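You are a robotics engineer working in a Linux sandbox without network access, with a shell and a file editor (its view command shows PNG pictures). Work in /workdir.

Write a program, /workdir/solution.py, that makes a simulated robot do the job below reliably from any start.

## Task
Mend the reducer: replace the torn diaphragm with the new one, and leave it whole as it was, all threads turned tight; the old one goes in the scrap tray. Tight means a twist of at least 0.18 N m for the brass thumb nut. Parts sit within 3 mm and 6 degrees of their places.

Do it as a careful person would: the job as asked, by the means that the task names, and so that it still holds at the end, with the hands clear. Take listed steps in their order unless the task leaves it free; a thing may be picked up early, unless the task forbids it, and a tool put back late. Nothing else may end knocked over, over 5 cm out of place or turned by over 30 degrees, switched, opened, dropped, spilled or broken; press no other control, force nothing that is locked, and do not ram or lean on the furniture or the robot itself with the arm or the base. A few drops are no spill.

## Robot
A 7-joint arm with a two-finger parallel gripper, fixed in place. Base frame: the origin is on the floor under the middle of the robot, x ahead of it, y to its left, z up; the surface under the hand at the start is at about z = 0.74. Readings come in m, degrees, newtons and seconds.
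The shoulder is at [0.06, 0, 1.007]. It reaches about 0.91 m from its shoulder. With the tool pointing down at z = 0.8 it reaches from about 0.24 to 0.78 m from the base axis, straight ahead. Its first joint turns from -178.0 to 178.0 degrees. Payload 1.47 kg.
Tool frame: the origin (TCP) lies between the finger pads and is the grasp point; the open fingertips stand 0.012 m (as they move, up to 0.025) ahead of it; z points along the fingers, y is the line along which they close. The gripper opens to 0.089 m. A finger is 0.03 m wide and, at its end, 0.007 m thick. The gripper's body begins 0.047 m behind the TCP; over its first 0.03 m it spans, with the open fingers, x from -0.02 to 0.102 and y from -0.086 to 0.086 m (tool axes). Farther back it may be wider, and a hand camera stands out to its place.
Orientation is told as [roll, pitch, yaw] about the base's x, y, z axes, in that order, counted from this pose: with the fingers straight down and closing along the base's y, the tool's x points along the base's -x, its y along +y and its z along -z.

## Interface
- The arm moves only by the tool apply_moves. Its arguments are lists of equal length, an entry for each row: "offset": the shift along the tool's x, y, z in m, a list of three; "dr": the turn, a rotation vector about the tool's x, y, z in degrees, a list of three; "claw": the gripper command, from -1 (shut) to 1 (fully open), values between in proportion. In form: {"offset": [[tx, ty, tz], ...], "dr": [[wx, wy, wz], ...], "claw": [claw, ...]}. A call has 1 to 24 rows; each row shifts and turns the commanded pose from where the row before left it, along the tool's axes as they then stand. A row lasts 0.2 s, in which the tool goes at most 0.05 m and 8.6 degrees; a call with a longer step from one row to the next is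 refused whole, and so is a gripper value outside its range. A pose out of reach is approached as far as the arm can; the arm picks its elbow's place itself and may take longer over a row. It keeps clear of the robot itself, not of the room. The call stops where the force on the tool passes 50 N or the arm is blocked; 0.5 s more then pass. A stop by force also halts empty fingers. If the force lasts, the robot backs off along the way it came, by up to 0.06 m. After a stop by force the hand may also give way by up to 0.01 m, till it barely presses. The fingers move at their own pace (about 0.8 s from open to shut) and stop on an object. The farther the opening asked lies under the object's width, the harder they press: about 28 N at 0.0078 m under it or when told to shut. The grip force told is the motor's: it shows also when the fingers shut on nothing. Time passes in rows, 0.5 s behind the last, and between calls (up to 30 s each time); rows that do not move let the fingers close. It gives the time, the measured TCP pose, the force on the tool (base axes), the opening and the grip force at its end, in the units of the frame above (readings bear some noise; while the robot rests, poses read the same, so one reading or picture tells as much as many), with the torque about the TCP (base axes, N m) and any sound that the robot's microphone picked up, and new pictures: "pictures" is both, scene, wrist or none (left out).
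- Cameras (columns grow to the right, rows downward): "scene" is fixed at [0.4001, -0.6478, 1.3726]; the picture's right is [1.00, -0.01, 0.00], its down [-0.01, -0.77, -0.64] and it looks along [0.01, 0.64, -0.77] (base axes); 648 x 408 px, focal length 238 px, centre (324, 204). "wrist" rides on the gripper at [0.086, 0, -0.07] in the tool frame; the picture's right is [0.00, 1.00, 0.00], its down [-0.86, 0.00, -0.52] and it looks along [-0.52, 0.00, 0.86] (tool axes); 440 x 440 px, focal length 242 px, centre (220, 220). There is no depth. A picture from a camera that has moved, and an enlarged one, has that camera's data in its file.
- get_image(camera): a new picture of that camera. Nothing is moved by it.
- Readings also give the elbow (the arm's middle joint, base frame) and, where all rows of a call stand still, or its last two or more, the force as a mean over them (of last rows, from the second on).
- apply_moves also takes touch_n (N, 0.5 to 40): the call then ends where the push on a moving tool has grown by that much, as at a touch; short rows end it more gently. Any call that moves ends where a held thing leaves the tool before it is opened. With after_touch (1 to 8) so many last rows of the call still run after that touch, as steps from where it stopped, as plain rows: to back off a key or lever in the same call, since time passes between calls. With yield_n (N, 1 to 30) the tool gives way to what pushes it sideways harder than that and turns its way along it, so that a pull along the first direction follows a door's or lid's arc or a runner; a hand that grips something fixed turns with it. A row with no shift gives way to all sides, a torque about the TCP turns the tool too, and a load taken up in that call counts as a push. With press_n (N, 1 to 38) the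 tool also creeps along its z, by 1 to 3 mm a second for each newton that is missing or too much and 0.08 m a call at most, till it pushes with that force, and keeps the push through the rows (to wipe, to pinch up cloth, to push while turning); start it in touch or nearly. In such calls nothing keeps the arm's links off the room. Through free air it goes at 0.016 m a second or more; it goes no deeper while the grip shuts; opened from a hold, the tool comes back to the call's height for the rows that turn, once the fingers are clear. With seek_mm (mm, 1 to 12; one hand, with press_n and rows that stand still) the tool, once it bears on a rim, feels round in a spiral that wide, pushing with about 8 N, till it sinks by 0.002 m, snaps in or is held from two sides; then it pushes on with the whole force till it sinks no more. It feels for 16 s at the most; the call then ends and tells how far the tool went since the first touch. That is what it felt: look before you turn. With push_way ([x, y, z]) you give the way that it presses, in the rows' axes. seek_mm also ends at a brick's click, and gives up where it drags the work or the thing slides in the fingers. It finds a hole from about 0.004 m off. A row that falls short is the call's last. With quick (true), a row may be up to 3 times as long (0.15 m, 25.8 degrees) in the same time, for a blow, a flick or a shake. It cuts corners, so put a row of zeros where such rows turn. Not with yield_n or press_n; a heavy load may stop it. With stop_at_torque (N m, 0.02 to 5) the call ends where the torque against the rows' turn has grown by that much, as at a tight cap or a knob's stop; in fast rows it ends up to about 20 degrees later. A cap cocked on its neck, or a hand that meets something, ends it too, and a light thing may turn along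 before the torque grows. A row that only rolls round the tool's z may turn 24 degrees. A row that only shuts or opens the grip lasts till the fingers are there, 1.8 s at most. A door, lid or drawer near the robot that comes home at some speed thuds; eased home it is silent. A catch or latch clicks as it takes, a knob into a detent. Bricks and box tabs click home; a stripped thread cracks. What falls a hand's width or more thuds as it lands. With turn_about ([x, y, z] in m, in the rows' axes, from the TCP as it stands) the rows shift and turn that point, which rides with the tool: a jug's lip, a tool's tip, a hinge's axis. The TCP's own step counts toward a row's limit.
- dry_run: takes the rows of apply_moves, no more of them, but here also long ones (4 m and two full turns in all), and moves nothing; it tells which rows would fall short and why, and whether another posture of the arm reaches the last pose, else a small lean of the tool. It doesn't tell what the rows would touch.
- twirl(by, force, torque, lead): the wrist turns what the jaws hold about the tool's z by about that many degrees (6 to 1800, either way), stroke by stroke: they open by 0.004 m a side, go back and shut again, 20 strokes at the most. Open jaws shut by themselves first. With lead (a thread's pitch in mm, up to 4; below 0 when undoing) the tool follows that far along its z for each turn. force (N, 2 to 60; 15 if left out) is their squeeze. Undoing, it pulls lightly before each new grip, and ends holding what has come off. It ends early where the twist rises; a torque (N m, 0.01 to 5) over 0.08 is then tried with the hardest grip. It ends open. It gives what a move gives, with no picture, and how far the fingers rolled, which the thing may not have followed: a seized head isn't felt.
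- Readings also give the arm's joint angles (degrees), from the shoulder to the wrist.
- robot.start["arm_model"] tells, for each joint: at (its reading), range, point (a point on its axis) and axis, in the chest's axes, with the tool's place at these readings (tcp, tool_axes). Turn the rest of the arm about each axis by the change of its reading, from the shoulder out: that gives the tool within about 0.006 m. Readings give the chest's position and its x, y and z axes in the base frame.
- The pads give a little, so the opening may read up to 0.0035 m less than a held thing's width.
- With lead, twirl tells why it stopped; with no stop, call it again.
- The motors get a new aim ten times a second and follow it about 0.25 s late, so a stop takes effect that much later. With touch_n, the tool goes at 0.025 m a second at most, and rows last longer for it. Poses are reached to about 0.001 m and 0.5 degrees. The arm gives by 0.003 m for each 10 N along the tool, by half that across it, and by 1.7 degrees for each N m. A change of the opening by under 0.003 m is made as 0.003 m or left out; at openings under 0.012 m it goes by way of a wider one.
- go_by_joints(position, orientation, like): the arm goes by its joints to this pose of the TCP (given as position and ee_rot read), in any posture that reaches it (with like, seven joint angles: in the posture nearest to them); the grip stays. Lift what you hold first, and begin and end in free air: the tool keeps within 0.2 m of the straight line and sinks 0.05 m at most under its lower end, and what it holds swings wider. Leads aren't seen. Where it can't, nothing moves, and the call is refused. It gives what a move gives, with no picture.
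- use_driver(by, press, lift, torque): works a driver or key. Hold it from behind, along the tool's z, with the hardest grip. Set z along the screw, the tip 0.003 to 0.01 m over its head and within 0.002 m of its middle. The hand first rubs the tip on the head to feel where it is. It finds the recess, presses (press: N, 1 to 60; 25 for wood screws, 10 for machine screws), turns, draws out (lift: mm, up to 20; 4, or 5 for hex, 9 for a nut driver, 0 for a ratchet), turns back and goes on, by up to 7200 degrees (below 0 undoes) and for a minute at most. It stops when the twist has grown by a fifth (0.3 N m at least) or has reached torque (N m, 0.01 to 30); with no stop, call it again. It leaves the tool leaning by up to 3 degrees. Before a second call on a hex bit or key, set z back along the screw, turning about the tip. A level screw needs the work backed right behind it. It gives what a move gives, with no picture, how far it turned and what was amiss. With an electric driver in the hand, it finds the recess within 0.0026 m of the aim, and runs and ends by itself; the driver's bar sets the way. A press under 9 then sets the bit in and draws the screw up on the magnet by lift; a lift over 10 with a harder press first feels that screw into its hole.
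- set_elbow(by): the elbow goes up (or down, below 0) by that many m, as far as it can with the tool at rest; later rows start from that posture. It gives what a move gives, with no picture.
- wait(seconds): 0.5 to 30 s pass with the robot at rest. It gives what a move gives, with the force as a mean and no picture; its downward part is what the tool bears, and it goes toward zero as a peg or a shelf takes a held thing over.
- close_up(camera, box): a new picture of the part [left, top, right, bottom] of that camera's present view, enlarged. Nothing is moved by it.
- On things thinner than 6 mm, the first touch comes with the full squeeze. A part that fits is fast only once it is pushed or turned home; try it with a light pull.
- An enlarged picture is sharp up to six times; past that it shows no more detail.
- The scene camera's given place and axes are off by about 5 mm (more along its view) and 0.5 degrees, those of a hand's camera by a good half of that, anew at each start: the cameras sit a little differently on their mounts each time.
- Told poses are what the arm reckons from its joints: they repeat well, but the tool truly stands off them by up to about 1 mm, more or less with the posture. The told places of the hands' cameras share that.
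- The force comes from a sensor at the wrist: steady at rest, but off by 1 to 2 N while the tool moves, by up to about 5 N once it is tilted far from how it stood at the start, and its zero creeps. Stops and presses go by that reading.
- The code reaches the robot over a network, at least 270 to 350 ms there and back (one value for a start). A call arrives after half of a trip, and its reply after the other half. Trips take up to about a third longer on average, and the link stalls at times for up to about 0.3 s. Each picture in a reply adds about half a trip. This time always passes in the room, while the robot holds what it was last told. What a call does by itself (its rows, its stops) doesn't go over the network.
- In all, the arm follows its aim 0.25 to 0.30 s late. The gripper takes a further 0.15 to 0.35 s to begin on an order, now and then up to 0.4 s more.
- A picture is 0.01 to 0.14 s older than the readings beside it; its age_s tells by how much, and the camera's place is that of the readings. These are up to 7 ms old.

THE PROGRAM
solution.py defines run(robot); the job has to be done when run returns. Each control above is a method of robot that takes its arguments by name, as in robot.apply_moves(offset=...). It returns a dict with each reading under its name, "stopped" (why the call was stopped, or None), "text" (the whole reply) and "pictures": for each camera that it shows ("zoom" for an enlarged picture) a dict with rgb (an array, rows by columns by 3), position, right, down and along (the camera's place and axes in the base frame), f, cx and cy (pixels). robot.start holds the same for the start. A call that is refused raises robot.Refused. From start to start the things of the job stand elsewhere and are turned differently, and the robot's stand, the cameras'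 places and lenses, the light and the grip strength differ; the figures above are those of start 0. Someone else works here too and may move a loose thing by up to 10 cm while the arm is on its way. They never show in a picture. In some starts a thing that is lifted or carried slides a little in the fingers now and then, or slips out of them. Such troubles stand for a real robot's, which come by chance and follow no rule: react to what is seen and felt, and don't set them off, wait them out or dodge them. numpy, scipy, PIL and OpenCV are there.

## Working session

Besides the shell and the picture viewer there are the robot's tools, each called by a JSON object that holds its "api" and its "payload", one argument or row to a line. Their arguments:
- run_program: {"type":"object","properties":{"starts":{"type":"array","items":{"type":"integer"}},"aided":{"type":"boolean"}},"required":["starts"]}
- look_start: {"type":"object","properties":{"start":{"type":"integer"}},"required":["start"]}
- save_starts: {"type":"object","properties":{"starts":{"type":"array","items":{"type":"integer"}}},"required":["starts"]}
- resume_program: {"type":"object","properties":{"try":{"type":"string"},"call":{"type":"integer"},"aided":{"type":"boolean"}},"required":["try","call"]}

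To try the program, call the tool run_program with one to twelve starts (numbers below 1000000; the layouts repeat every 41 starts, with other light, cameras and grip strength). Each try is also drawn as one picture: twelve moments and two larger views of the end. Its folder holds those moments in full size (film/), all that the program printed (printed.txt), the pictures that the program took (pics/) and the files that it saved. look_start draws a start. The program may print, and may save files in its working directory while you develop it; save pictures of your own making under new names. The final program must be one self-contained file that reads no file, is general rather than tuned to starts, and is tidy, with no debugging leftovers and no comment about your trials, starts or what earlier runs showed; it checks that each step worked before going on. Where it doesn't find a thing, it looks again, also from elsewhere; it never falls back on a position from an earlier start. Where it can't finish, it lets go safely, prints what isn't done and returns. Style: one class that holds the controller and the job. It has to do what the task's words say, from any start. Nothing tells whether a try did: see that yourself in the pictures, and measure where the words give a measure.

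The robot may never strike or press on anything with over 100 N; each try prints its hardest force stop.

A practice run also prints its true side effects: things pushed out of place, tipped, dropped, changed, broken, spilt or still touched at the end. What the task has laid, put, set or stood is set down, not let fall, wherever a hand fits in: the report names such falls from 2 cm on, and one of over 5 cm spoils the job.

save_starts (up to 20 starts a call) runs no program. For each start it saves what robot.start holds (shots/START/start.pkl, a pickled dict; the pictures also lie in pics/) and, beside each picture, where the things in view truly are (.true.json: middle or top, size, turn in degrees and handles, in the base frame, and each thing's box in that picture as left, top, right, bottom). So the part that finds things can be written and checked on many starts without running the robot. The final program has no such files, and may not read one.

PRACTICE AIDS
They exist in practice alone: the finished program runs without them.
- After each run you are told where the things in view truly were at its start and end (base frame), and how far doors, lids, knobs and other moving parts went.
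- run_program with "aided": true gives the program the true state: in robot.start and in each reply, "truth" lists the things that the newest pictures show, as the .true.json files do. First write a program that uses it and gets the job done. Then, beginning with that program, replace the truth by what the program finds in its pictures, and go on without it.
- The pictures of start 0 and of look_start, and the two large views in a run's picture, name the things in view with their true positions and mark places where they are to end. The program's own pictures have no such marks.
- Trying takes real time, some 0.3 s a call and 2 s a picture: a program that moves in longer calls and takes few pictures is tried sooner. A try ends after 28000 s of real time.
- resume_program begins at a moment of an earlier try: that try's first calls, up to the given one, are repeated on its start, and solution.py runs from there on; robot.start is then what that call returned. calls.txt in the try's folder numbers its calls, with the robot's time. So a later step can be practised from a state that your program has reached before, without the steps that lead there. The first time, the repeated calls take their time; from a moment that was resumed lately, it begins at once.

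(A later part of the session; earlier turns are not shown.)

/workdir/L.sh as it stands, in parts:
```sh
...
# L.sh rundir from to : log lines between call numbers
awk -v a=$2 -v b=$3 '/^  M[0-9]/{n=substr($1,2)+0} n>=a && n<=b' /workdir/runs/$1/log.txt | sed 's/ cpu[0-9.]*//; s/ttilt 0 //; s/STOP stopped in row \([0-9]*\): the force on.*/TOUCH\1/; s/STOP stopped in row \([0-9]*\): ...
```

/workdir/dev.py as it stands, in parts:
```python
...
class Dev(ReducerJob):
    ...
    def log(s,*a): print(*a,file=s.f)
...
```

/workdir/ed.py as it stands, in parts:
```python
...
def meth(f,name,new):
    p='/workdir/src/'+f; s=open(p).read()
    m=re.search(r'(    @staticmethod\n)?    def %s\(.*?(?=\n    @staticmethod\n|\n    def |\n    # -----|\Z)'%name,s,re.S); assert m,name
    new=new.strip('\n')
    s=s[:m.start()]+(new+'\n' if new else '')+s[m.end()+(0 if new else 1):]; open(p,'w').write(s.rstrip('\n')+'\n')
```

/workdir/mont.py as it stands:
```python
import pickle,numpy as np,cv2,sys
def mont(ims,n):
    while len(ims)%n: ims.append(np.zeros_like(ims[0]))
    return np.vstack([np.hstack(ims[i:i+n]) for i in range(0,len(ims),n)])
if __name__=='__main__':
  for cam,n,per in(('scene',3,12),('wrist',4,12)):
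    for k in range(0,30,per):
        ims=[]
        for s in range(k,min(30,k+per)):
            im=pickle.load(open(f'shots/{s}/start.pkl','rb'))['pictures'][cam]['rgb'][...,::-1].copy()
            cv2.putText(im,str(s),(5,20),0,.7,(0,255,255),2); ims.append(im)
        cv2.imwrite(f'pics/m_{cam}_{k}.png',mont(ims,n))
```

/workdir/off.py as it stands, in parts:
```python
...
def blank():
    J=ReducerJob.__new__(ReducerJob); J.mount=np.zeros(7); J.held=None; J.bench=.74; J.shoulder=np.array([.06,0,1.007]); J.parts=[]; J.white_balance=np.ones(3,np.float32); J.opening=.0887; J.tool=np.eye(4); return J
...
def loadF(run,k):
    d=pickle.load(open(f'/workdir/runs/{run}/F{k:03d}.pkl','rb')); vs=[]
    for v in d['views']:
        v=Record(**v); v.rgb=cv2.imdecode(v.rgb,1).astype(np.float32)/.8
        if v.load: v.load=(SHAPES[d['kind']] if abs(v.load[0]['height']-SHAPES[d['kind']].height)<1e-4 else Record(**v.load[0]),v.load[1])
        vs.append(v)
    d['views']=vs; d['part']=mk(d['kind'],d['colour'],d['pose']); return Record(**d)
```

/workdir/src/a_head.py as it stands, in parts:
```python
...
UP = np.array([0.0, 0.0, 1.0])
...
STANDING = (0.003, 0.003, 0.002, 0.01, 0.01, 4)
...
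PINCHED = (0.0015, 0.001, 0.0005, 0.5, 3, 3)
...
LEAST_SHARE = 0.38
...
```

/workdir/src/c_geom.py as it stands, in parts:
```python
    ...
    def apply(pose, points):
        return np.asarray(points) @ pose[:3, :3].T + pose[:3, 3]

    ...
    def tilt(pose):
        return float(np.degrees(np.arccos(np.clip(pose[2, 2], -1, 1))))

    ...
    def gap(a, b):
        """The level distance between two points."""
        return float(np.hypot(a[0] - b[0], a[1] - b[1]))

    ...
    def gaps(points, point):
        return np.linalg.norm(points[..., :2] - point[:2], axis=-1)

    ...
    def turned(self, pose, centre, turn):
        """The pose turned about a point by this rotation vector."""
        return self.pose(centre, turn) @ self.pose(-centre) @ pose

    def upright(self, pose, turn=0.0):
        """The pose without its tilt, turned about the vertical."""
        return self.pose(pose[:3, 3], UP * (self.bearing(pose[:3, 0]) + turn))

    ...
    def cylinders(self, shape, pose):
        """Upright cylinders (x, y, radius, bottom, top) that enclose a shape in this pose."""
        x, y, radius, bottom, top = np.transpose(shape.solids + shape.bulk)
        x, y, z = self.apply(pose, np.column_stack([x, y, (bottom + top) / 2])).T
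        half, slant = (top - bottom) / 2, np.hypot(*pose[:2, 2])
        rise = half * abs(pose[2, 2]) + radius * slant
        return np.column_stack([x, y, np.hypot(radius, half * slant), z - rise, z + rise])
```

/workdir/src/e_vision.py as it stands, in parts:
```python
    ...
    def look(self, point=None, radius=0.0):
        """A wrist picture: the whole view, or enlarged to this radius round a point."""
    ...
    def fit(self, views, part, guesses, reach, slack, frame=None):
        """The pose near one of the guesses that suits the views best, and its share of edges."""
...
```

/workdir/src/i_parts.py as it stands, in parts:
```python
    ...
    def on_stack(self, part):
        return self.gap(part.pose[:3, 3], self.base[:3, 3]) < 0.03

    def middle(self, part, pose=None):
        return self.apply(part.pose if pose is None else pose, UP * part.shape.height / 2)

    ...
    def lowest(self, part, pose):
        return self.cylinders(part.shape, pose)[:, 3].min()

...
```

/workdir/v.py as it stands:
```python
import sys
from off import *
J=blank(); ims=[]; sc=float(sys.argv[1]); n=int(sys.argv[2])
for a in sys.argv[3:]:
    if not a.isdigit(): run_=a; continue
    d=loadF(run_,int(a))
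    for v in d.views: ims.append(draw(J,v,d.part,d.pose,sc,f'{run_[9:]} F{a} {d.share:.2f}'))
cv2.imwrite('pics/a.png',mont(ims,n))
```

View /workdir/runs/028_start44/film.png

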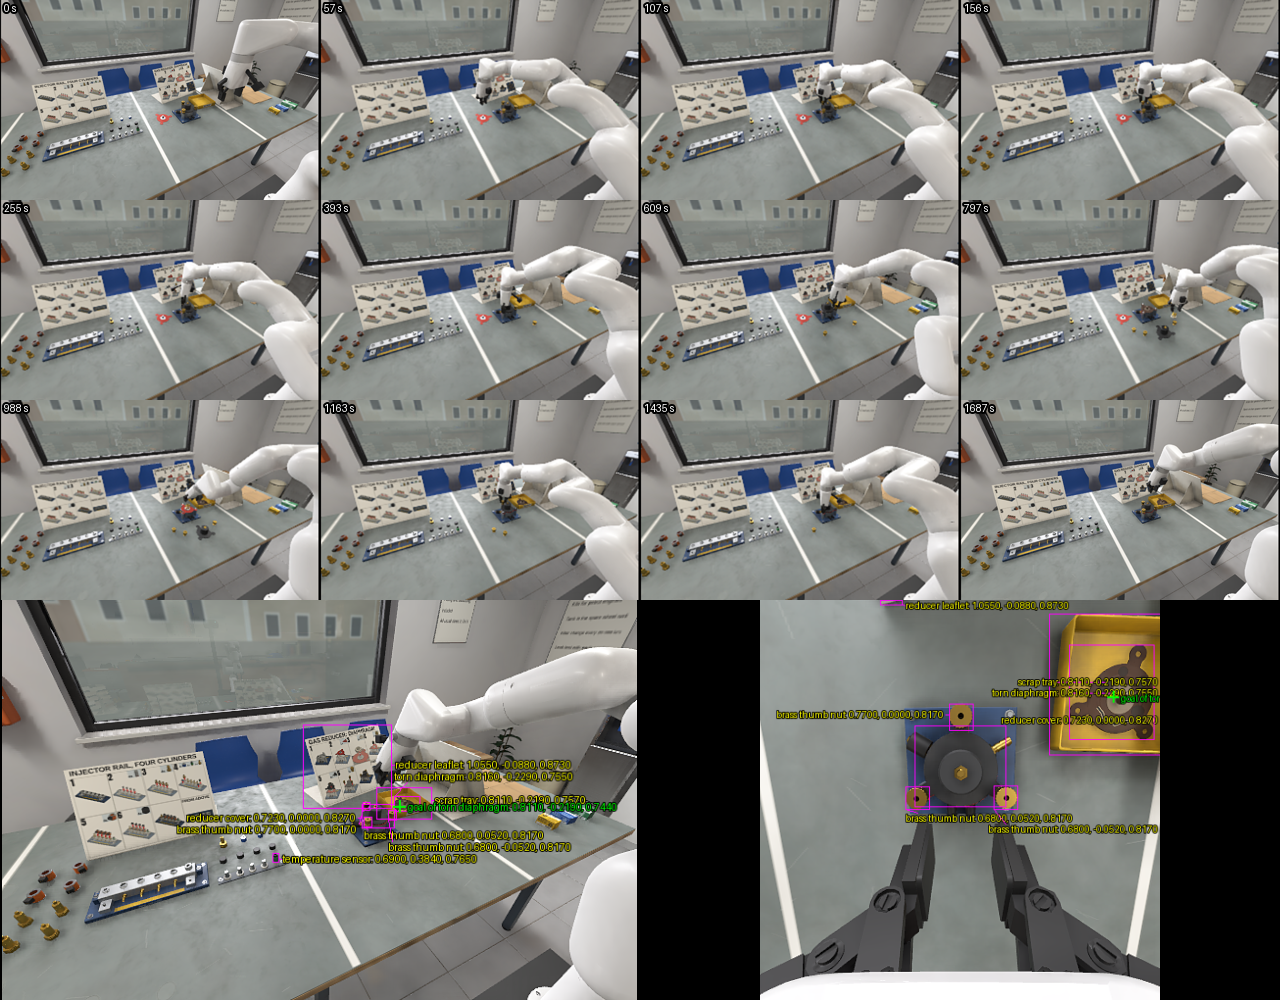

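```bash
cd /workdir && grep -E "^(F|STEP|NOCOL|TAKEN)" runs/028_start51/log.txt | awk '/^F8[5-9]/{p=1} p' | cut -c1-150 | head -60; grep -E "^F10[2-6] " runs/028_start55/log.txt | cut -c1-150; python3 v.py 0.9 4 028_start44 72 028_start51 92 96 117
```

```text
F85 measure seat with spring sh 0.83 p[420.7, -130.1, 747.7] tilt 0.0 ERR [1.7, 0.5, 8.2] ttilt 0 z[0.74, 0.755] cpu0.1
F86 measure seat with spring sh 0.94 p[420.8, -129.8, 740.5] tilt 1.3 ERR [1.5, 0.9, 1.0] ttilt 0 z[0.74, 0.755] cpu0.1
F87 settle seat with spring sh 0.82 p[420.5, -129.5, 740.3] tilt 0.0 ERR [1.2, 1.0, 0.8] ttilt 0 z[0.74, 0.755] cpu0.1
F88 check_grip seat with spring sh 0.89 p[660.5, -0.0, 831.8] tilt 2.5 ERR [0.2, 1.0, 0.3] ttilt 0 z[0.831, 0.847] cpu0.1 band [0.3, -0.0, 21.8] d [-0
F89 check_grip seat with spring sh 0.87 p[661.4, 0.4, 825.6] tilt 1.1 ERR [0.6, 0.4, 0.1] ttilt 2 z[0.824, 0.841] cpu0.1 band [0.8, 0.1, 22.0] d [0.5,
F90 measure seat with spring sh 0.67 p[661.7, 0.7, 802.5] tilt 0.0 ERR [1.7, 0.7, 1.0] ttilt 0 z[0.801, 0.816] cpu0.1
F91 measure seat with spring sh 0.86 p[661.7, 0.2, 801.5] tilt 2.0 ERR [1.6, 0.4, 0.0] ttilt 0 z[0.801, 0.816] cpu0.1
F92 settle seat with spring sh 0.59 p[661.6, 0.8, 802.0] tilt 0.0 ERR [1.6, 0.8, 0.5] ttilt 0 z[0.801, 0.816] cpu0.1
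F93 examine seat with spring sh 0.89 p[661.7, 0.1, 801.2] tilt 1.9 ERR [1.6, 0.4, -0.3] ttilt 0 z[0.801, 0.816] cpu0.2
F94 resolve seat with spring sh 0.77 p[662.3, -0.0, 800.4] tilt 2.2 ERR [2.2, 0.2, -1.1] ttilt 0 z[0.801, 0.816] cpu0.5
F95 resolve seat with spring sh 0.77 p[662.3, 0.2, 800.7] tilt 2.1 ERR [2.2, 0.4, -0.8] ttilt 0 z[0.801, 0.816] cpu0.1
F96 settle seat with spring sh 0.57 p[661.9, 0.6, 799.9] tilt 0.0 ERR [1.9, 0.6, -1.6] ttilt 0 z[0.801, 0.816] cpu0.1
F97 examine seat sh 0.96 p[661.5, 0.2, 801.5] tilt 0.7 ERR [1.6, 0.3, -0.0] ttilt 0 z[0.801, 0.816] cpu0.2
F98 resolve seat sh 0.67 p[661.8, 0.7, 799.9] tilt 5.5 ERR [2.5, 0.6, -1.7] ttilt 0 z[0.801, 0.816] cpu0.4
F99 resolve seat sh 0.63 p[662.4, -1.0, 798.2] tilt 15.9 ERR [3.5, 0.8, -3.6] ttilt 0 z[0.801, 0.816] cpu0.1
TAKEN spring seat
F100 examine seat with spring sh 0.07 p[867.8, 138.1, 756.9] tilt 31.1 ERR [206.5, 133.9, -45.6] ttilt 0 z[0.801, 0.816] cpu0.2
F101 examine seat sh 0.07 p[878.4, 145.5, 746.4] tilt 136.0 ERR [223.9, 146.1, -68.0] ttilt 0 z[0.801, 0.816] cpu0.1
F102 examine seat with spring sh 0.71 p[536.3, 317.4, 734.3] tilt 46.6 ERR [-122.5, 323.4, -69.6] ttilt 0 z[0.801, 0.816] cpu0.2
NOCOLOUR spring seat
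F103 examine seat sh 0.96 p[542.0, 297.2, 759.2] tilt 46.4 ERR [-116.8, 303.1, -44.6] ttilt 0 z[0.801, 0.816] cpu0.1
NOCOLOUR spring seat
F104 examine seat with spring sh 0.93 p[528.2, -304.0, 756.8] tilt 45.9 ERR [-133.0, -308.8, -47.0] ttilt 0 z[0.801, 0.816] cpu0.2
NOCOLOUR spring seat
F105 examine seat sh 0.97 p[513.6, -321.2, 739.0] tilt 46.1 ERR [-147.7, -326.0, -64.8] ttilt 0 z[0.801, 0.816] cpu0.2
NOCOLOUR spring seat
F106 examine seat with spring sh 0.33 p[579.9, 297.2, 735.3] tilt 48.4 ERR [-78.9, 303.1, -68.7] ttilt 0 z[0.801, 0.816] cpu0.1
F107 examine seat sh 0.69 p[563.8, 276.7, 758.3] tilt 48.6 ERR [-95.1, 282.8, -45.7] ttilt 0 z[0.801, 0.816] cpu0.1
F108 resolve seat sh 0.16 p[559.3, 292.8, 782.3] tilt 91.7 ERR [49.8, 298.4, -27.0] ttilt 0 z[0.801, 0.816] cpu0.4
F109 resolve seat sh 0.14 p[560.8, 291.6, 783.4] tilt 98.9 ERR [49.4, 297.5, -26.7] ttilt 0 z[0.801, 0.816] cpu0.1
F110 examine seat with spring sh 0.51 p[565.2, -291.7, 755.5] tilt 44.1 ERR [-94.8, -296.9, -48.1] ttilt 0 z[0.801, 0.816] cpu0.1
NOCOLOUR spring seat
F111 examine seat sh 0.69 p[548.2, -295.4, 765.5] tilt 133.8 ERR [-111.9, -289.9, -48.7] ttilt 0 z[0.801, 0.816] cpu0.2
F112 resolve seat sh 0.15 p[553.9, -313.2, 760.0] tilt 107.7 ERR [65.7, -317.2, -51.2] ttilt 0 z[0.801, 0.816] cpu0.4
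F113 resolve seat sh 0.15 p[553.5, -313.2, 760.0] tilt 107.8 ERR [65.4, -317.4, -51.3] ttilt 0 z[0.801, 0.816] cpu0.1
F114 examine seat with spring sh 0.73 p[665.9, -0.4, 809.4] tilt 12.8 ERR [4.2, -0.0, 7.7] ttilt 0 z[0.801, 0.816] cpu0.2
F115 resolve seat with spring sh 0.83 p[660.7, 0.2, 801.1] tilt 2.0 ERR [0.6, 0.4, -0.4] ttilt 0 z[0.801, 0.816] cpu0.5
F116 resolve seat with spring sh 0.75 p[660.6, 0.3, 800.9] tilt 1.8 ERR [0.5, 0.5, -0.6] ttilt 0 z[0.801, 0.816] cpu0.1
F117 settle seat with spring sh 0.59 p[660.5, 0.8, 800.8] tilt 0.0 ERR [0.5, 0.8, -0.7] ttilt 0 z[0.801, 0.816] cpu0.1
F118 examine seat sh 0.89 p[665.3, 0.1, 812.5] tilt 9.3 ERR [6.5, 0.0, 10.9] ttilt 0 z[0.801, 0.816] cpu0.2
F119 resolve seat sh 0.83 p[660.5, 0.6, 801.2] tilt 2.1 ERR [0.8, 0.4, -0.4] ttilt 0 z[0.801, 0.816] cpu0.4
F120 resolve seat sh 0.81 p[660.5, 0.6, 801.1] tilt 2.2 ERR [0.8, 0.4, -0.4] ttilt 0 z[0.801, 0.816] cpu0.1
F121 settle seat sh 0.84 p[660.7, 0.4, 801.1] tilt 0.0 ERR [0.7, 0.4, -0.4] ttilt 0 z[0.801, 0.816] cpu0.0
STEP refit_spring spring call 444 t 957.9
F122 measure spring sh 0.83 p[661.1, 1.2, 809.6] tilt 0.0 ERR [1.1, 0.2, -0.4] ttilt 0 z[0.81, 0.84] cpu0.1
F123 measure spring sh 0.83 p[661.3, 1.1, 810.6] tilt 0.4 ERR [1.2, 0.1, 0.6] ttilt 0 z[0.81, 0.84] cpu0.1
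F124 settle spring sh 0.83 p[661.2, 1.1, 810.6] tilt 0.0 ERR [1.2, 0.1, 0.6] ttilt 0 z[0.81, 0.84] cpu0.1
STEP refit cover call 450 t 965.1
F125 measure cover sh 0.80 p[460.1, -4.7, 740.0] tilt 0.0 ERR [0.9, 0.5, 0.5] yaw 0.5 ttilt 0 z[0.74, 0.795] cpu1.5
F126 measure cover sh 0.80 p[460.4, -4.7, 740.9] tilt 0.2 ERR [1.2, 0.5, 1.4] yaw 0.5 ttilt 0 z[0.74, 0.795] cpu0.2
F127 settle cover sh 0.77 p[460.4, -4.7, 740.9] tilt 0.0 ERR [1.1, 0.4, 1.4] yaw 0.5 ttilt 0 z[0.74, 0.795] cpu0.0
F128 check_grip cover sh 0.69 p[661.3, 0.1, 853.3] tilt 0.0 ERR [1.2, 0.2, 1.8] yaw 0.5 ttilt 0 z[0.851, 0.907] cpu0.2 band [0.4, 0.1, 11.0] d [0.2, 0
F129 check_grip cover sh 0.72 p[661.5, -0.1, 846.2] tilt 0.1 ERR [1.3, -0.0, 1.7] yaw 0.4 ttilt 0 z[0.844, 0.899] cpu0.2 band [0.4, 0.3, 10.6] d [-0.0
F130 measure cover sh 0.77 p[661.0, 0.5, 800.9] tilt 0.0 ERR [0.8, 0.5, 0.4] yaw 0.1 ttilt 0 z[0.8, 0.855] cpu1.7
F131 measure cover sh 0.66 p[661.2, 0.0, 800.9] tilt 0.3 ERR [0.9, 0.1, 0.5] yaw 0.1 ttilt 0 z[0.8, 0.855] cpu0.2
F132 settle cover sh 0.65 p[661.0, 0.1, 800.9] tilt 0.0 ERR [0.8, 0.1, 0.4] yaw 0.2 ttilt 0 z[0.8, 0.855] cpu0.1
STEP refit far thumb nut call 485 t 1041.6
F133 measure nut sh 0.96 p[495.0, 114.4, 730.2] tilt 0.0 ERR [1.1, 0.1, -9.3] ttilt 0 z[0.74, 0.765] cpu0.1
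F134 measure nut sh 0.88 p[495.1, 114.9, 739.2] tilt 0.5 ERR [1.3, 0.5, -0.3] ttilt 0 z[0.74, 0.765] cpu0.1
F135 settle nut sh 0.90 p[495.2, 114.8, 739.2] tilt 0.0 ERR [1.4, 0.4, -0.3] ttilt 0 z[0.74, 0.765] cpu0.0
F102 check_grip cover sh 0.61 p[661.1, -0.2, 845.2] tilt 0.1 ERR [0.0, 0.7, 0.7] yaw 3.5 ttilt 0 z[0.844, 0.9] cpu0.2 band [0.3, -0.2, 12.2] d [0.4, -
F103 check_grip cover sh 0.61 p[658.5, -1.2, 844.5] tilt 0.1 ERR [-0.5, 0.7, 0.9] yaw 3.3 ttilt 0 z[0.843, 0.899] cpu0.2 band [-0.1, 0.0, 11.9] d [-0.
F104 check_grip cover sh 0.59 p[660.1, 0.7, 844.0] tilt 0.2 ERR [-0.0, 0.5, 1.5] yaw 2.5 ttilt 0 z[0.843, 0.898] cpu0.2 band [0.4, -0.1, 12.2] d [0.5,
F105 check_grip cover sh 0.61 p[659.5, -1.5, 845.1] tilt 0.1 ERR [-0.7, 0.3, 0.6] yaw 2.6 ttilt 0 z[0.844, 0.9] cpu0.2 band [0.3, -0.3, 12.1] d [-0.1,
F106 check_grip cover sh 0.78 p[662.2, -0.7, 845.7] tilt 0.5 ERR [-0.3, -0.2, 0.3] yaw 0.3 ttilt 0 z[0.845, 0.901] cpu0.2 band [0.5, -0.1, 12.4] d [0.
```

View /workdir/pics/a.png

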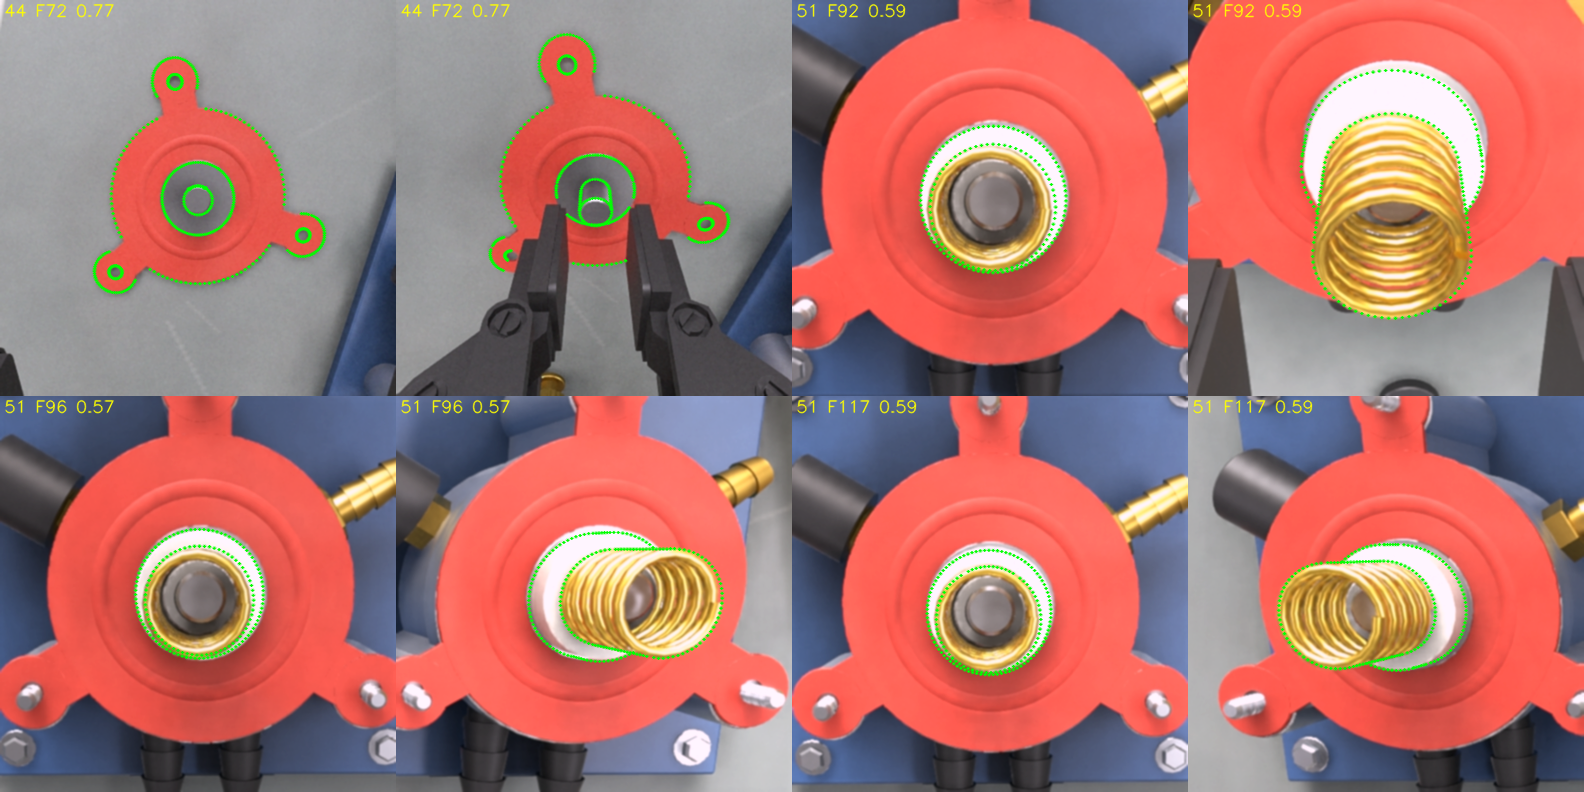

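```bash
cd /workdir && grep -n "STEP refit cover" runs/028_start55/log.txt; awk '/STEP refit cover/{p=1} /STEP refit far/{p=0} p' runs/028_start55/log.txt | sed 's/ cpu[0-9.]*//; s/ttilt 0 //; s/, /,/g; s/^  //; s/\([^0-9]\)0\./\1./g; s/ j\[.*//' | cut -c1-190 | head -70
```

```text
443:STEP refit cover call 404 t 920.2
STEP refit cover call 404 t 920.2
M405 t922 travel<measure p[.6412,-.0014,.8961] r[.0,24.1,-179.7] F[1.0,-.3,1.5] Mz.00 w.0372 g0
M406 t925 travel<measure p[.3821,.0461,.8954] r[.0,17.0,-172.2] F[.6,-.4,1.3] Mz.01 w.0889 g0
F96 measure cover sh .93 p[419.9,50.1,739.7] tilt .0 ERR [-.3,-.0,.2] yaw -.5 z[.74,.795]
M408 t928 travel<approach p[.4201,.0494,.8914] r[.0,-.2,-172.2] F[-.2,.0,.7] Mz-.01 w.0566 g0
M409 t932 travel<approach p[.4198,.0502,.8344] r[.0,-.3,-172.2] F[.0,.0,.9] Mz-.01 w.0566 g0
F97 measure cover sh .85 p[420.1,50.1,740.7] tilt .2 ERR [-.2,.1,1.3] yaw -.5 z[.74,.795]
F98 settle cover sh .81 p[420.0,50.1,740.7] tilt .0 ERR [-.2,.0,1.2] yaw -.5 z[.74,.795]
M411 t936 reach_down<pick p[.4195,.0502,.7825] r[.0,-.3,-172.2] F[.0,-.1,.9] Mz-.02 w.0566 g0
M412 t938 grip<pick p[.4195,.0502,.7828] r[.0,-.3,-172.2] F[-.4,-.2,1.3] Mz-.03 w.0475 g28
M413 t953 carry<insert p[.6594,-.0007,.892] r[.0,-.3,-172.2] F[.1,-.3,-.8] Mz-.02 w.0467 g26
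M414 t954 carry<insert p[.6591,-.0006,.8933] r[.0,-.3,-172.2] F[.1,-.2,-.8] Mz-.02 w.0467 g26
F99 check_grip cover sh .62 p[659.5,-.4,851.3] tilt .2 ERR [.4,.6,.8] yaw 4.1 z[.85,.905] band [.5,-.2,12.0] d [-.0,-.2,-.1] rot [-.1,-.1,-.6]
M416 t956 insert<refit p[.6589,-.0006,.8913] r[.0,-.3,-172.2] F[.1,-.2,-.9] Mz-.02 w.0467 g26
M417 t957 insert<refit p[.6593,-.0006,.8877] r[-.2,.1,-172.7] F[.2,-.3,-.7] Mz-.02 w.0467 g26
F100 check_grip cover sh .62 p[659.9,-.4,845.6] tilt .3 ERR [-.4,.5,1.2] yaw 3.3 z[.844,.901] band [.5,-.1,12.1] d [-.1,.1,.1] rot [-.1,-.0,.3]
M419 t959 insert<refit p[.6596,-.0004,.8837] r[.0,-.3,-172.7] F[-.1,-.1,-.8] Mz-.02 w.0467 g26
M420 t961 lower<insert p[.6596,-.0006,.8804] r[.0,-.3,-172.7] F[-.3,-.3,-.7] Mz-.02 w.0467 g26
M421 t964 lower<insert p[.6594,-.0002,.8775] r[.0,-.3,-172.7] F[.0,.0,-.8] Mz-.02 w.0467 g27
M422 t966 lower<insert p[.6594,-.0005,.8739] r[.0,-.3,-172.7] F[.3,-.2,-1.1] Mz-.02 w.0467 g26
M423 t968 lower<insert p[.6594,-.0004,.8705] r[.0,-.3,-172.7] F[.3,-.1,-.8] Mz-.02 w.0467 g26
M424 t970 lower<insert p[.6596,-.0001,.8672] r[.0,-.3,-172.7] F[.1,-.3,-.7] Mz-.01 w.0467 g26
M425 t973 lower<insert p[.6595,-.0002,.8645] r[.0,-.3,-172.7] F[.2,-.3,-.6] Mz-.02 w.0467 g26
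M426 t975 lower<insert p[.6594,-.0003,.8615] r[.0,-.3,-172.7] F[.1,-.2,-.8] Mz-.02 w.0467 g26
M427 t977 lower<insert p[.6594,-.0003,.8581] r[.0,-.3,-172.7] F[.1,-.1,-.7] Mz-.01 w.0467 g26
M428 t980 lower<insert p[.6596,-.0006,.8545] r[.0,-.3,-172.7] F[-.1,.0,-.8] Mz-.02 w.0467 g27
M429 t982 lower<insert p[.6597,-.0008,.8536] r[.0,-.1,-172.7] F[.5,.3,4.2] Mz-.01 w.0467 g27
M430 t986 insert<refit p[.6595,-.0005,.8877] r[-.2,-.2,-172.4] F[.2,-.3,-.8] Mz-.02 w.0467 g26
F101 check_grip cover sh .61 p[659.2,-.3,845.6] tilt .2 ERR [-.8,.8,1.1] yaw 3.6 z[.844,.9] band [-.1,-.2,12.1] d [-.6,-.1,.0] rot [-.0,-.2,-.0]
M432 t989 insert<refit p[.6605,-.0008,.8839] r[-.2,-.2,-172.4] F[.1,-.1,-.9] Mz-.02 w.0467 g27
M433 t991 lower<insert p[.6607,-.0006,.8805] r[-.2,-.3,-172.4] F[.1,-.3,-.7] Mz-.02 w.0467 g26
M434 t994 lower<insert p[.661,-.0006,.8774] r[-.2,-.3,-172.4] F[.0,-.2,-.7] Mz-.02 w.0467 g26
M435 t996 lower<insert p[.6612,-.0006,.874] r[-.2,-.3,-172.4] F[.0,-.2,-.7] Mz-.02 w.0467 g26
M436 t998 lower<insert p[.6614,-.0007,.8704] r[-.2,-.3,-172.4] F[-.1,.1,-.6] Mz-.02 w.0467 g26
M437 t1000 lower<insert p[.6608,-.0005,.8677] r[-.2,-.3,-172.4] F[.1,.0,-.6] Mz-.02 w.0467 g26
M438 t1003 lower<insert p[.6613,-.0005,.8645] r[-.2,-.3,-172.4] F[.0,-.1,-.6] Mz-.02 w.0467 g27
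M439 t1005 lower<insert p[.6606,-.001,.861] r[-.2,-.3,-172.4] F[.0,-.1,-.7] Mz-.02 w.0467 g26
M440 t1007 lower<insert p[.6609,-.0008,.858] r[-.2,-.3,-172.4] F[-.1,.0,-.5] Mz-.02 w.0467 g26
M441 t1010 lower<insert p[.6613,-.0009,.8548] r[-.2,-.3,-172.4] F[.1,.0,-.7] Mz-.02 w.0467 g26
M442 t1012 lower<insert p[.6616,-.0011,.8535] r[-.2,-.1,-172.3] F[-.6,-.3,4.1] Mz.03 w.0467 g27
M443 t1016 insert<refit p[.6609,-.0005,.8874] r[-.2,-.2,-172.4] F[-.1,-.1,-.7] Mz-.02 w.0467 g26
F102 check_grip cover sh .61 p[661.1,-.2,845.2] tilt .1 ERR [.0,.7,.7] yaw 3.5 z[.844,.9] band [.3,-.2,12.2] d [.4,-.0,.1] rot [-.0,.2,.1]
M445 t1019 insert<refit p[.6586,-.0011,.8842] r[-.2,-.3,-172.4] F[.0,.0,-.6] Mz-.02 w.0467 g26
M446 t1022 lower<insert p[.6591,-.0014,.8808] r[-.2,-.3,-172.4] F[-.1,-.1,-.7] Mz-.02 w.0467 g27
M447 t1024 lower<insert p[.6591,-.0009,.8773] r[-.2,-.3,-172.4] F[.0,.1,-.5] Mz-.02 w.0467 g27
M448 t1026 lower<insert p[.6588,-.0013,.874] r[-.2,-.3,-172.4] F[.0,-.1,-.6] Mz-.02 w.0467 g27
M449 t1028 lower<insert p[.659,-.0013,.8711] r[-.2,-.3,-172.4] F[.1,.0,-.4] Mz-.01 w.0467 g27
M450 t1030 lower<insert p[.6586,-.0013,.868] r[-.2,-.3,-172.4] F[.3,.2,-.7] Mz-.02 w.0467 g26
M451 t1033 lower<insert p[.6588,-.0011,.8648] r[-.2,-.3,-172.4] F[.1,.2,-.7] Mz-.02 w.0467 g26
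M452 t1035 lower<insert p[.6588,-.001,.862] r[-.2,-.3,-172.4] F[.2,.2,-.7] Mz-.02 w.0467 g26
M453 t1037 lower<insert p[.6588,-.0011,.8586] r[-.2,-.3,-172.4] F[.1,.0,-.5] Mz-.02 w.0467 g26
M454 t1040 lower<insert p[.6587,-.0009,.8554] r[-.2,-.3,-172.4] F[-.1,.1,-.7] Mz-.02 w.0467 g26
M455 t1042 lower<insert p[.6591,-.001,.8538] r[.0,-.2,-172.4] F[.4,-.1,2.7] Mz-.02 w.0467 g26
M456 t1046 insert<refit p[.6587,-.0012,.8864] r[-.2,-.3,-172.4] F[.0,.1,-.6] Mz-.02 w.0467 g26
F103 check_grip cover sh .61 p[658.5,-1.2,844.5] tilt .1 ERR [-.5,.7,.9] yaw 3.3 z[.843,.899] band [-.1,.0,11.9] d [-.4,.2,-.2] rot [-.0,-.0,.2]
M458 t1049 insert<refit p[.6592,.0004,.8836] r[-.2,-.3,-172.4] F[.1,.2,-.7] Mz-.02 w.0467 g26
M459 t1051 lower<insert p[.6597,.0006,.8805] r[-.2,-.3,-172.4] F[.2,.0,-.4] Mz-.02 w.0467 g26
M460 t1054 lower<insert p[.6598,.0004,.8771] r[-.2,-.2,-172.4] F[.2,-.1,-.5] Mz-.02 w.0467 g27
M461 t1056 lower<insert p[.6601,.0007,.874] r[-.2,-.3,-172.4] F[.1,-.1,-.5] Mz-.02 w.0467 g26
M462 t1058 lower<insert p[.6595,.0006,.8705] r[-.2,-.3,-172.4] F[.3,-.1,-.6] Mz-.01 w.0467 g27
M463 t1061 lower<insert p[.6598,.0004,.8675] r[-.2,-.3,-172.4] F[.2,-.1,-.7] Mz-.02 w.0467 g26
M464 t1063 lower<insert p[.66,.0005,.8643] r[-.2,-.3,-172.4] F[.3,.0,-.8] Mz-.02 w.0467 g26
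M465 t1065 lower<insert p[.6597,.0004,.8608] r[-.2,-.3,-172.4] F[.0,.0,-.8] Mz-.01 w.0467 g26
M466 t1067 lower<insert p[.6599,.0005,.8578] r[-.2,-.3,-172.4] F[.3,-.1,-.9] Mz-.01 w.0467 g26
M467 t1070 lower<insert p[.6592,.0001,.8543] r[-.2,-.3,-172.4] F[.4,.1,-.6] Mz-.02 w.0467 g26
M468 t1072 lower<insert p[.6603,.0002,.8538] r[-.1,-.1,-172.4] F[.4,-.3,3.8] Mz.01 w.0467 g26
M469 t1076 insert<refit p[.6598,.0006,.8862] r[-.2,-.2,-172.4] F[.0,.0,-.7] Mz-.02 w.0467 g26
F104 check_grip cover sh .59 p[660.1,.7,844.0] tilt .2 ERR [-.0,.5,1.5] yaw 2.5 z[.843,.898] band [.4,-.1,12.2] d [.5,-.1,.3] rot [-.0,-.2,.8]
M471 t1079 insert<refit p[.6596,-.0015,.8832] r[-.2,-.3,-171.5] F[.0,.0,-.6] Mz-.02 w.0467 g26
M472 t1081 lower<insert p[.6598,-.0015,.8799] r[-.2,-.3,-171.5] F[.0,-.1,-.8] Mz-.02 w.0467 g26
```

```bash
cd /workdir && cat off.py ed.py
```

```text
import numpy as np,cv2,pickle,json,glob
src=''.join(open(f).read() for f in sorted(glob.glob('/workdir/src/[a-y]_*.py')))
exec(src)
def blank():
    J=ReducerJob.__new__(ReducerJob); J.mount=np.zeros(7); J.held=None; J.bench=.74; J.shoulder=np.array([.06,0,1.007]); J.parts=[]; J.white_balance=np.ones(3,np.float32); J.opening=.0887; J.tool=np.eye(4); return J
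def load(J,f,opening=.0887):
    d=pickle.load(open(f,'rb')); T=np.eye(4); T[:3,:3]=d['R']; T[:3,3]=d['p']; J.tool=T; J.opening=d.get('w',opening)
    return J.make_view(d['pic']),d.get('truth')
def mk(kind,colour='brass',pose=None): return Record(kind=kind,shape=SHAPES[kind],colour=colour,pose=pose,name=kind)
def draw(J,v,part,pose,sc=2,txt=''):
    im=cv2.resize(np.clip(v.rgb,0,255).astype(np.uint8)[...,::-1].copy(),None,fx=sc,fy=sc,interpolation=cv2.INTER_CUBIC)
    p,t=J.outline(part.shape,pose,v)
    for q in J.project(v,J.apply(pose,p)): cv2.circle(im,tuple(np.round(((q+.5)*sc-.5)*8).astype(int)),8,(0,255,0),-1,cv2.LINE_AA,3)
    cv2.putText(im,txt,(4,16),0,.55,(0,255,255),1,cv2.LINE_AA)
    return im
from mont import mont
np.set_printoptions(precision=4,suppress=True,linewidth=150)
def loadF(run,k):
    d=pickle.load(open(f'/workdir/runs/{run}/F{k:03d}.pkl','rb')); vs=[]
    for v in d['views']:
        v=Record(**v); v.rgb=cv2.imdecode(v.rgb,1).astype(np.float32)/.8
        if v.load: v.load=(SHAPES[d['kind']] if abs(v.load[0]['height']-SHAPES[d['kind']].height)<1e-4 else Record(**v.load[0]),v.load[1])
        vs.append(v)
    d['views']=vs; d['part']=mk(d['kind'],d['colour'],d['pose']); return Record(**d)
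import re
def rep(f,a,b,n=1):
    p='/workdir/src/'+f if not f.startswith('/') else f; s=open(p).read()
    assert a in s,(f,a); open(p,'w').write(s.replace(a,b) if n==0 else s.replace(a,b,n))
def meth(f,name,new):
    p='/workdir/src/'+f; s=open(p).read()
    m=re.search(r'(    @staticmethod\n)?    def %s\(.*?(?=\n    @staticmethod\n|\n    def |\n    # -----|\Z)'%name,s,re.S); assert m,name
    new=new.strip('\n')
    s=s[:m.start()]+(new+'\n' if new else '')+s[m.end()+(0 if new else 1):]; open(p,'w').write(s.rstrip('\n')+'\n')
```

```bash
cd /workdir && cat > e10.py <<'EOF'
from ed import *
meth('k_handle.py','check_grip','''
    def check_grip(self):
        """See how the part sits in the fingers: it may have slid, swung or spun, and rubber is squashed."""
        part, expected = self.held, self.tool @ self.in_hand
        view = self.look(self.middle(part, expected), part.shape.radius + 0.02)
        swings = range(-36, 37, 3) if part.shape.topples else range(-15, 16, 3)
        spins = range(-25, 26, 2) if part.shape.period else []
        guesses = [self.turned(expected, self.apply(expected, UP * part.shape.band), turn)
                   for turn in (*np.outer(swings, self.tool[:3, 1]), *np.outer(spins, expected[:3, 2]))]
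        squashes = self.opening / part.shape.width + np.arange(-1, 3) * 0.02 if part.kind == "diaphragm" else [1]
        best = LEAST_SHARE
        for squash in squashes:
            squeeze = self.tool @ np.diag([1, squash, 1, 1]) @ np.linalg.inv(self.tool)
            pose, share = self.fit([view], part, list(squeeze @ guesses), 0.008, PINCHED, self.tool[:3, :3])
            if share > best:
                found = np.linalg.inv(squeeze @ self.tool) @ pose
                turn = Rotation.align_vectors(found[:3, :3].T, np.eye(3))[0].as_rotvec(degrees=True)
                best, self.in_hand = share, self.pose(found[:3, 3], turn)
''')
meth('i_parts.py','settle','''
    def settle(self, views, part, pose, share):
        """A fitted pose and its share, made upright if its tilt is within the error of the fit."""
        if share and self.tilt(pose) < (1.5 if part.shape.period else 5):
            pose, upright_share = self.fit(views, part, [self.upright(pose)], 0, STANDING)
            share = max(share, upright_share)
        return pose, share
''')
meth('i_parts.py','is_taken','''
    def is_taken(self, part, pose):
        """Whether another part is where this one would be in this pose, so that it was mistaken for it."""
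        others = self.others(part)
        if part.shape.period:
            return any(self.gap(other.pose[:3, 3], pose[:3, 3]) < 0.006
                       for other in others if other.shape.period and not self.on_stack(other))
        x, y, radius, _, top = np.transpose([self.cylinders(other.shape, other.pose)[0] for other in others])
        over = self.gaps(np.column_stack([x, y]), self.middle(part, pose)) < radius + 0.002
        return np.any(over & (top > self.lowest(part, pose) + 0.003))
''')
EOF
python3 e10.py
cat > t11.py <<'EOF'
from off import *
import time
J=blank()
for k in (99,100,101,106):
    d=loadF('028_start55',k); v=d.views[0]; J.tool=v.tool; J.opening=v.opening; J.held=d.part; J.in_hand=d.in_hand.copy(); J.look=lambda *a:v
    t=time.process_time(); J.check_grip()
    print(k,Rotation.from_matrix(J.in_hand[:3,:3]@d.in_hand[:3,:3].T).as_rotvec(degrees=True),(J.in_hand-d.in_hand)[:3,3],time.process_time()-t)
EOF
python3 t11.py; awk '/STEP tighten left/{p=1} /STEP tighten right/{p=0} p' runs/028_start48/log.txt | cut -c1-140; grep -h EXTRA runs/02[0-8]_*/log.txt | sed 's/.*EXTRA//' | cut -c1-100 | sort | uniq -c | sort -rn | head
```

```text
99 [-0.319   0.2666  3.5046] [0.     0.     0.0003] 0.657131253
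100 [-0.2423  0.3153  4.1636] [0.     0.0002 0.0003] 0.5805116639999999
101 [-0.2242  0.1584  3.8814] [-0.0005 -0.      0.0003] 0.497152112
106 [-0.2493  0.4944  2.3775] [0.0005 0.0003 0.0002] 0.6605489470000001
STEP tighten left thumb nut call 622 t 1431.3
  M623 t1433 travel<straddle p[0.7194, 0.2002, 0.8916] r[0.1, -0.2, -121.0] F[0.2, -0.7, -0.8] Mz0.02 w0.0323 g0 j[15, -12, -37]  
  M624 t1435 travel<straddle p[0.6297, 0.2502, 0.8917] r[0.2, 0.0, -156.4] F[0.3, -0.4, -0.2] Mz0.01 w0.0323 g0 j[11, -7, 4]  
  M625 t1437 travel<straddle p[0.6298, 0.2512, 0.8619] r[0.2, -0.1, -156.3] F[0.3, -0.6, -0.3] Mz0.02 w0.0323 g0 j[11, -7, 4]  
  M626 t1438 straddle<tighten p[0.6299, 0.2513, 0.8624] r[0.2, 0.0, -156.3] F[0.2, -0.6, -0.3] Mz0.02 w0.0323 g0 j[11, -7, 4]  
  M627 t1440 reach_down<straddle p[0.6297, 0.2512, 0.8373] r[0.2, 0.0, -156.3] F[0.4, -0.9, -0.3] Mz0.01 w0.0323 g0 j[11, -8, 5]  
  M628 t1442 swing<wind p[0.6291, 0.2519, 0.8363] r[0.3, 0.0, -110.8] F[0.3, -0.6, 0.0] Mz0.02 w0.0323 g0 j[19, -14, -36]  
  M629 t1443 wind<tighten p[0.6301, 0.2504, 0.8384] r[0.3, 0.0, -111.0] F[0.0, -0.7, -0.3] Mz0.02 w0.0323 g0 j[19, -14, -36]  
  M630 t1444 grip<tighten p[0.6292, 0.2503, 0.8379] r[0.2, 0.0, -111.0] F[-0.2, -1.3, 0.4] Mz0.09 w0.0248 g28 j[19, -14, -36]  
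  M631 t1446 swing<turn_nut p[0.6292, 0.2503, 0.8379] r[0.2, 0.0, -113.8] F[-0.8, -1.2, 0.7] Mz0.19 w0.0248 g28 j[18, -13, -34]  
  M632 t1447 swing<turn_nut p[0.6291, 0.2503, 0.8379] r[0.2, 0.1, -116.6] F[0.8, 0.0, -0.5] Mz0.09 w0.0248 g28 j[18, -13, -31]  
  M633 t1448 swing<turn_nut p[0.6291, 0.2503, 0.8379] r[0.2, 0.0, -119.6] F[0.9, -0.9, -0.6] Mz0.11 w0.0248 g28 j[17, -13, -28]  
  M634 t1449 swing<turn_nut p[0.6291, 0.2504, 0.8379] r[0.2, 0.0, -122.5] F[0.2, -0.4, -0.5] Mz0.23 w0.0248 g28 j[17, -12, -26]  
  M635 t1450 swing<turn_nut p[0.629, 0.2504, 0.8379] r[0.2, 0.0, -125.4] F[0.4, -0.9, -0.1] Mz0.41 w0.0248 g27 j[16, -12, -23]  
  M636 t1452 release<tighten p[0.6291, 0.2504, 0.8378] r[0.2, 0.0, -126.0] F[0.3, -0.5, -0.3] Mz0.02 w0.0328 g0 j[16, -12, -23]  
    119  {'hardest press of base, trunk or arm so far': '37 N', 'stops so far': 1}
     89  {'stops so far': '1, the hardest at 58 N'}
      5  {'heard': 'thud'}
      2  {'out of reach, approached as far as the arm can': 'row 8 (row 8: the arm is stretched; short by 0.
      2  {'out of reach, approached as far as the arm can': "row 9 (row 9: the arm would meet the robot's bo
      2  {'out of reach, approached as far as the arm can': "row 1 (row 1: the arm would meet the robot's bo
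      1  {'the wrist leant on something, up to 38 N': '', 'hardest press of base, trunk or arm so far': '37 
      1  {'out of reach, approached as far as the arm can': 'row 7 (row 7: the arm is stretched; short by 0.
      1  {'heard': 'thud, thud, thud'}
```

```bash
cd /workdir && cat > tq.py <<'EOF'
import sys,re,glob
for d in sorted(sum([glob.glob(f'runs/{a}_*') for a in sys.argv[1:]],[])):
    cur=None; seq=[]; rd={}
    for l in open(d+'/log.txt'):
        if l.startswith(('STEP','END')):
            if cur and 'tighten' in cur: print(d[5:],cur.split()[2][:1],'snug',rd.get(cur.split()[2]),'|',' '.join(seq))
            cur=l; seq=[]
        m=re.search(r'(grip<tighten|swing<turn_nut).*Mz(-?[0-9.]+) w0.0(\d+)',l)
        if m and cur:
            if 'tighten' in cur: seq.append(m.group(2).replace('0.','.'))
            elif 'refit' in cur and 'STOP' in l: rd[cur.split()[2]]=m.group(2)
EOF
python3 tq.py 019 020 028
```

```text
019_start11 f snug -0.28 | -.01 .15 .10 .17 .27
019_start11 l snug -0.16 | -.11 .10 .09 .10 .18 .25
019_start11 r snug -0.18 | -.06 .04 .21 .28
019_start22 f snug -0.18 | .07 .11 .13 .05 .19 .31
019_start22 l snug -0.12 | -.10 .07 .13 .17 .17 .19 .30
019_start22 r snug -0.14 | -.06 .19 .15 .27
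020_start10 f snug -0.09 | -.11 .19 .17 .31
020_start10 l snug 0.00 | .12 .17 .10 .19 .30
020_start10 r snug -0.12 | -.08 .22 .23 .34
020_start14 f snug -0.17 | -.06 .23 .26 .31
020_start14 l snug -0.02 | .15 .13 .14 .30
020_start14 r snug -0.08 | .15 .11 .21 .36
020_start15 f snug -0.15 | .00 .21 .14 .10 -.03 .20 .13 .26
020_start15 l snug -0.06 | .06 .14 .18 .21 .22 .27
020_start15 r snug -0.10 | .05 .02 .11 .30
020_start17 f snug -0.09 | -.08 .18 .20 .29
020_start17 l snug -0.20 | .03 .18 .25 .27
020_start17 r snug -0.14 | -.01 .20 .24 .25
020_start3 f snug -0.03 | -.17 .33
020_start3 l snug -0.15 | -.12 .19 .17 .29
020_start3 r snug -0.16 | -.05 .21 .10 .30
020_start7 f snug -0.10 | -.13 -.03 .19 .30
020_start7 l snug -0.14 | .04 .02 .19 .26
020_start7 r snug -0.10 | .12 .31
028_start41 f snug -0.15 | -.10 .21 .28
028_start41 l snug -0.08 | -.06 .16 .08 .34
028_start41 r snug -0.15 | -.02 .20 .27
028_start44 f snug -0.09 | .05 .19 .22 .26 .35
028_start44 l snug -0.07 | .13 .17 .06 .20 .21 .27
028_start44 r snug -0.14 | .15 .19 .13 .31
028_start48 f snug -0.10 | .17 .28
028_start48 l snug -0.10 | .09 .19 .09 .11 .23 .41
028_start48 r snug -0.08 | .13 .09 .15 .37
028_start51 f snug -0.15 | .11 .00 .23 .29
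028_start51 l snug -0.18 | .10 .19 .16 .28
028_start51 r snug -0.13 | -.07 .14 .17 .30
028_start55 f snug -0.05 | .05 .15 .28
028_start55 l snug -0.09 | -.11 .05 .24 .25 .34
028_start55 r snug -0.15 | .03 .19 .17 .23 .33
028_start58 f snug -0.13 | -.06 .17 .16 .27
028_start58 l snug -0.18 | .01 .15 .26
028_start58 r snug -0.15 | -.04 .16 .25 .28
```

```bash
cd /workdir && head -c 1500 p3.py; echo ......; grep -l "resum\|robot.start *=" *.py; grep -n "CAL" runs/028_start48/log.txt; sed -n 618,626p runs/028_start48/calls.txt | cut -c1-150; grep -h -i "crack" -r runs/*/printed.txt | head -3; grep -l -i "torque" e?.py x?.py p?.py
```

```text
from ed import *
rep('a_head.py','from itertools','from contextlib import suppress\nfrom itertools')
rep('a_head.py','''PINCHED = (0.0015, 0.001, 0.0005, 0.5, 3, 3)
''','''TUMBLED = (0.005, 0.005, 0.008, 12, 12, 12)
PINCHED = (0.0015, 0.001, 0.0005, 0.5, 3, 3)

# The share of a fitted outline that must lie on edges of the picture.
LEAST_SHARE = 0.42
SURE_SHARE = 0.55
''')
rep('b_init.py','self.held = self.in_hand = None','self.scrap = self.held = self.in_hand = None')
rep('c_geom.py','''    @staticmethod
    def gap(''','''    @staticmethod
    def turn_between(a, b):
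        """The rotation vector that turns one direction into another."""
        axis = np.cross(a, b)
        return axis / (np.linalg.norm(axis) + 1e-12) * np.degrees(np.arctan2(np.linalg.norm(axis), np.dot(a, b)))

    @staticmethod
    def gap(''')
meth('d_motion.py','strain','''
    def within_reach(self, tool):
        """Whether the arm can come down to this pose from above."""
        turn = abs(self.heading(tool) - self.outward(tool[:3, 3]))
        return turn <= MOST_TURN and self.reaches(tool) and self.reaches(self.raised(self.overhead(tool), 0.01))

    def strain(self, tool, part):
        """How ill a tool pose at a part suits, for things in the way and for the turn of the wrist."""
        if not self.within_reach(tool):
            return np.inf
        turn = abs(self.heading(tool) - self.outward(tool[:3, 3]))
        return np.maximum(self.intrusions(tool, part, 0.002, loaded=False) - 0.001, 0......
31:CAL True [-1.5, -0.9, 0.4] [-0.1, 0.3, 0.0] -0.0 base [659.6, 199.1, 739.4] r 0.632
618 1425.3 s apply_moves
619 1426.7 s apply_moves
620 1428.4 s apply_moves
621 1429.6 s apply_moves
622 1431.3 s apply_moves
623 1433.0 s apply_moves
624 1434.9 s apply_moves
625 1436.9 s apply_moves
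626 1437.9 s apply_moves
e8.py
p1.py
p3.py
```

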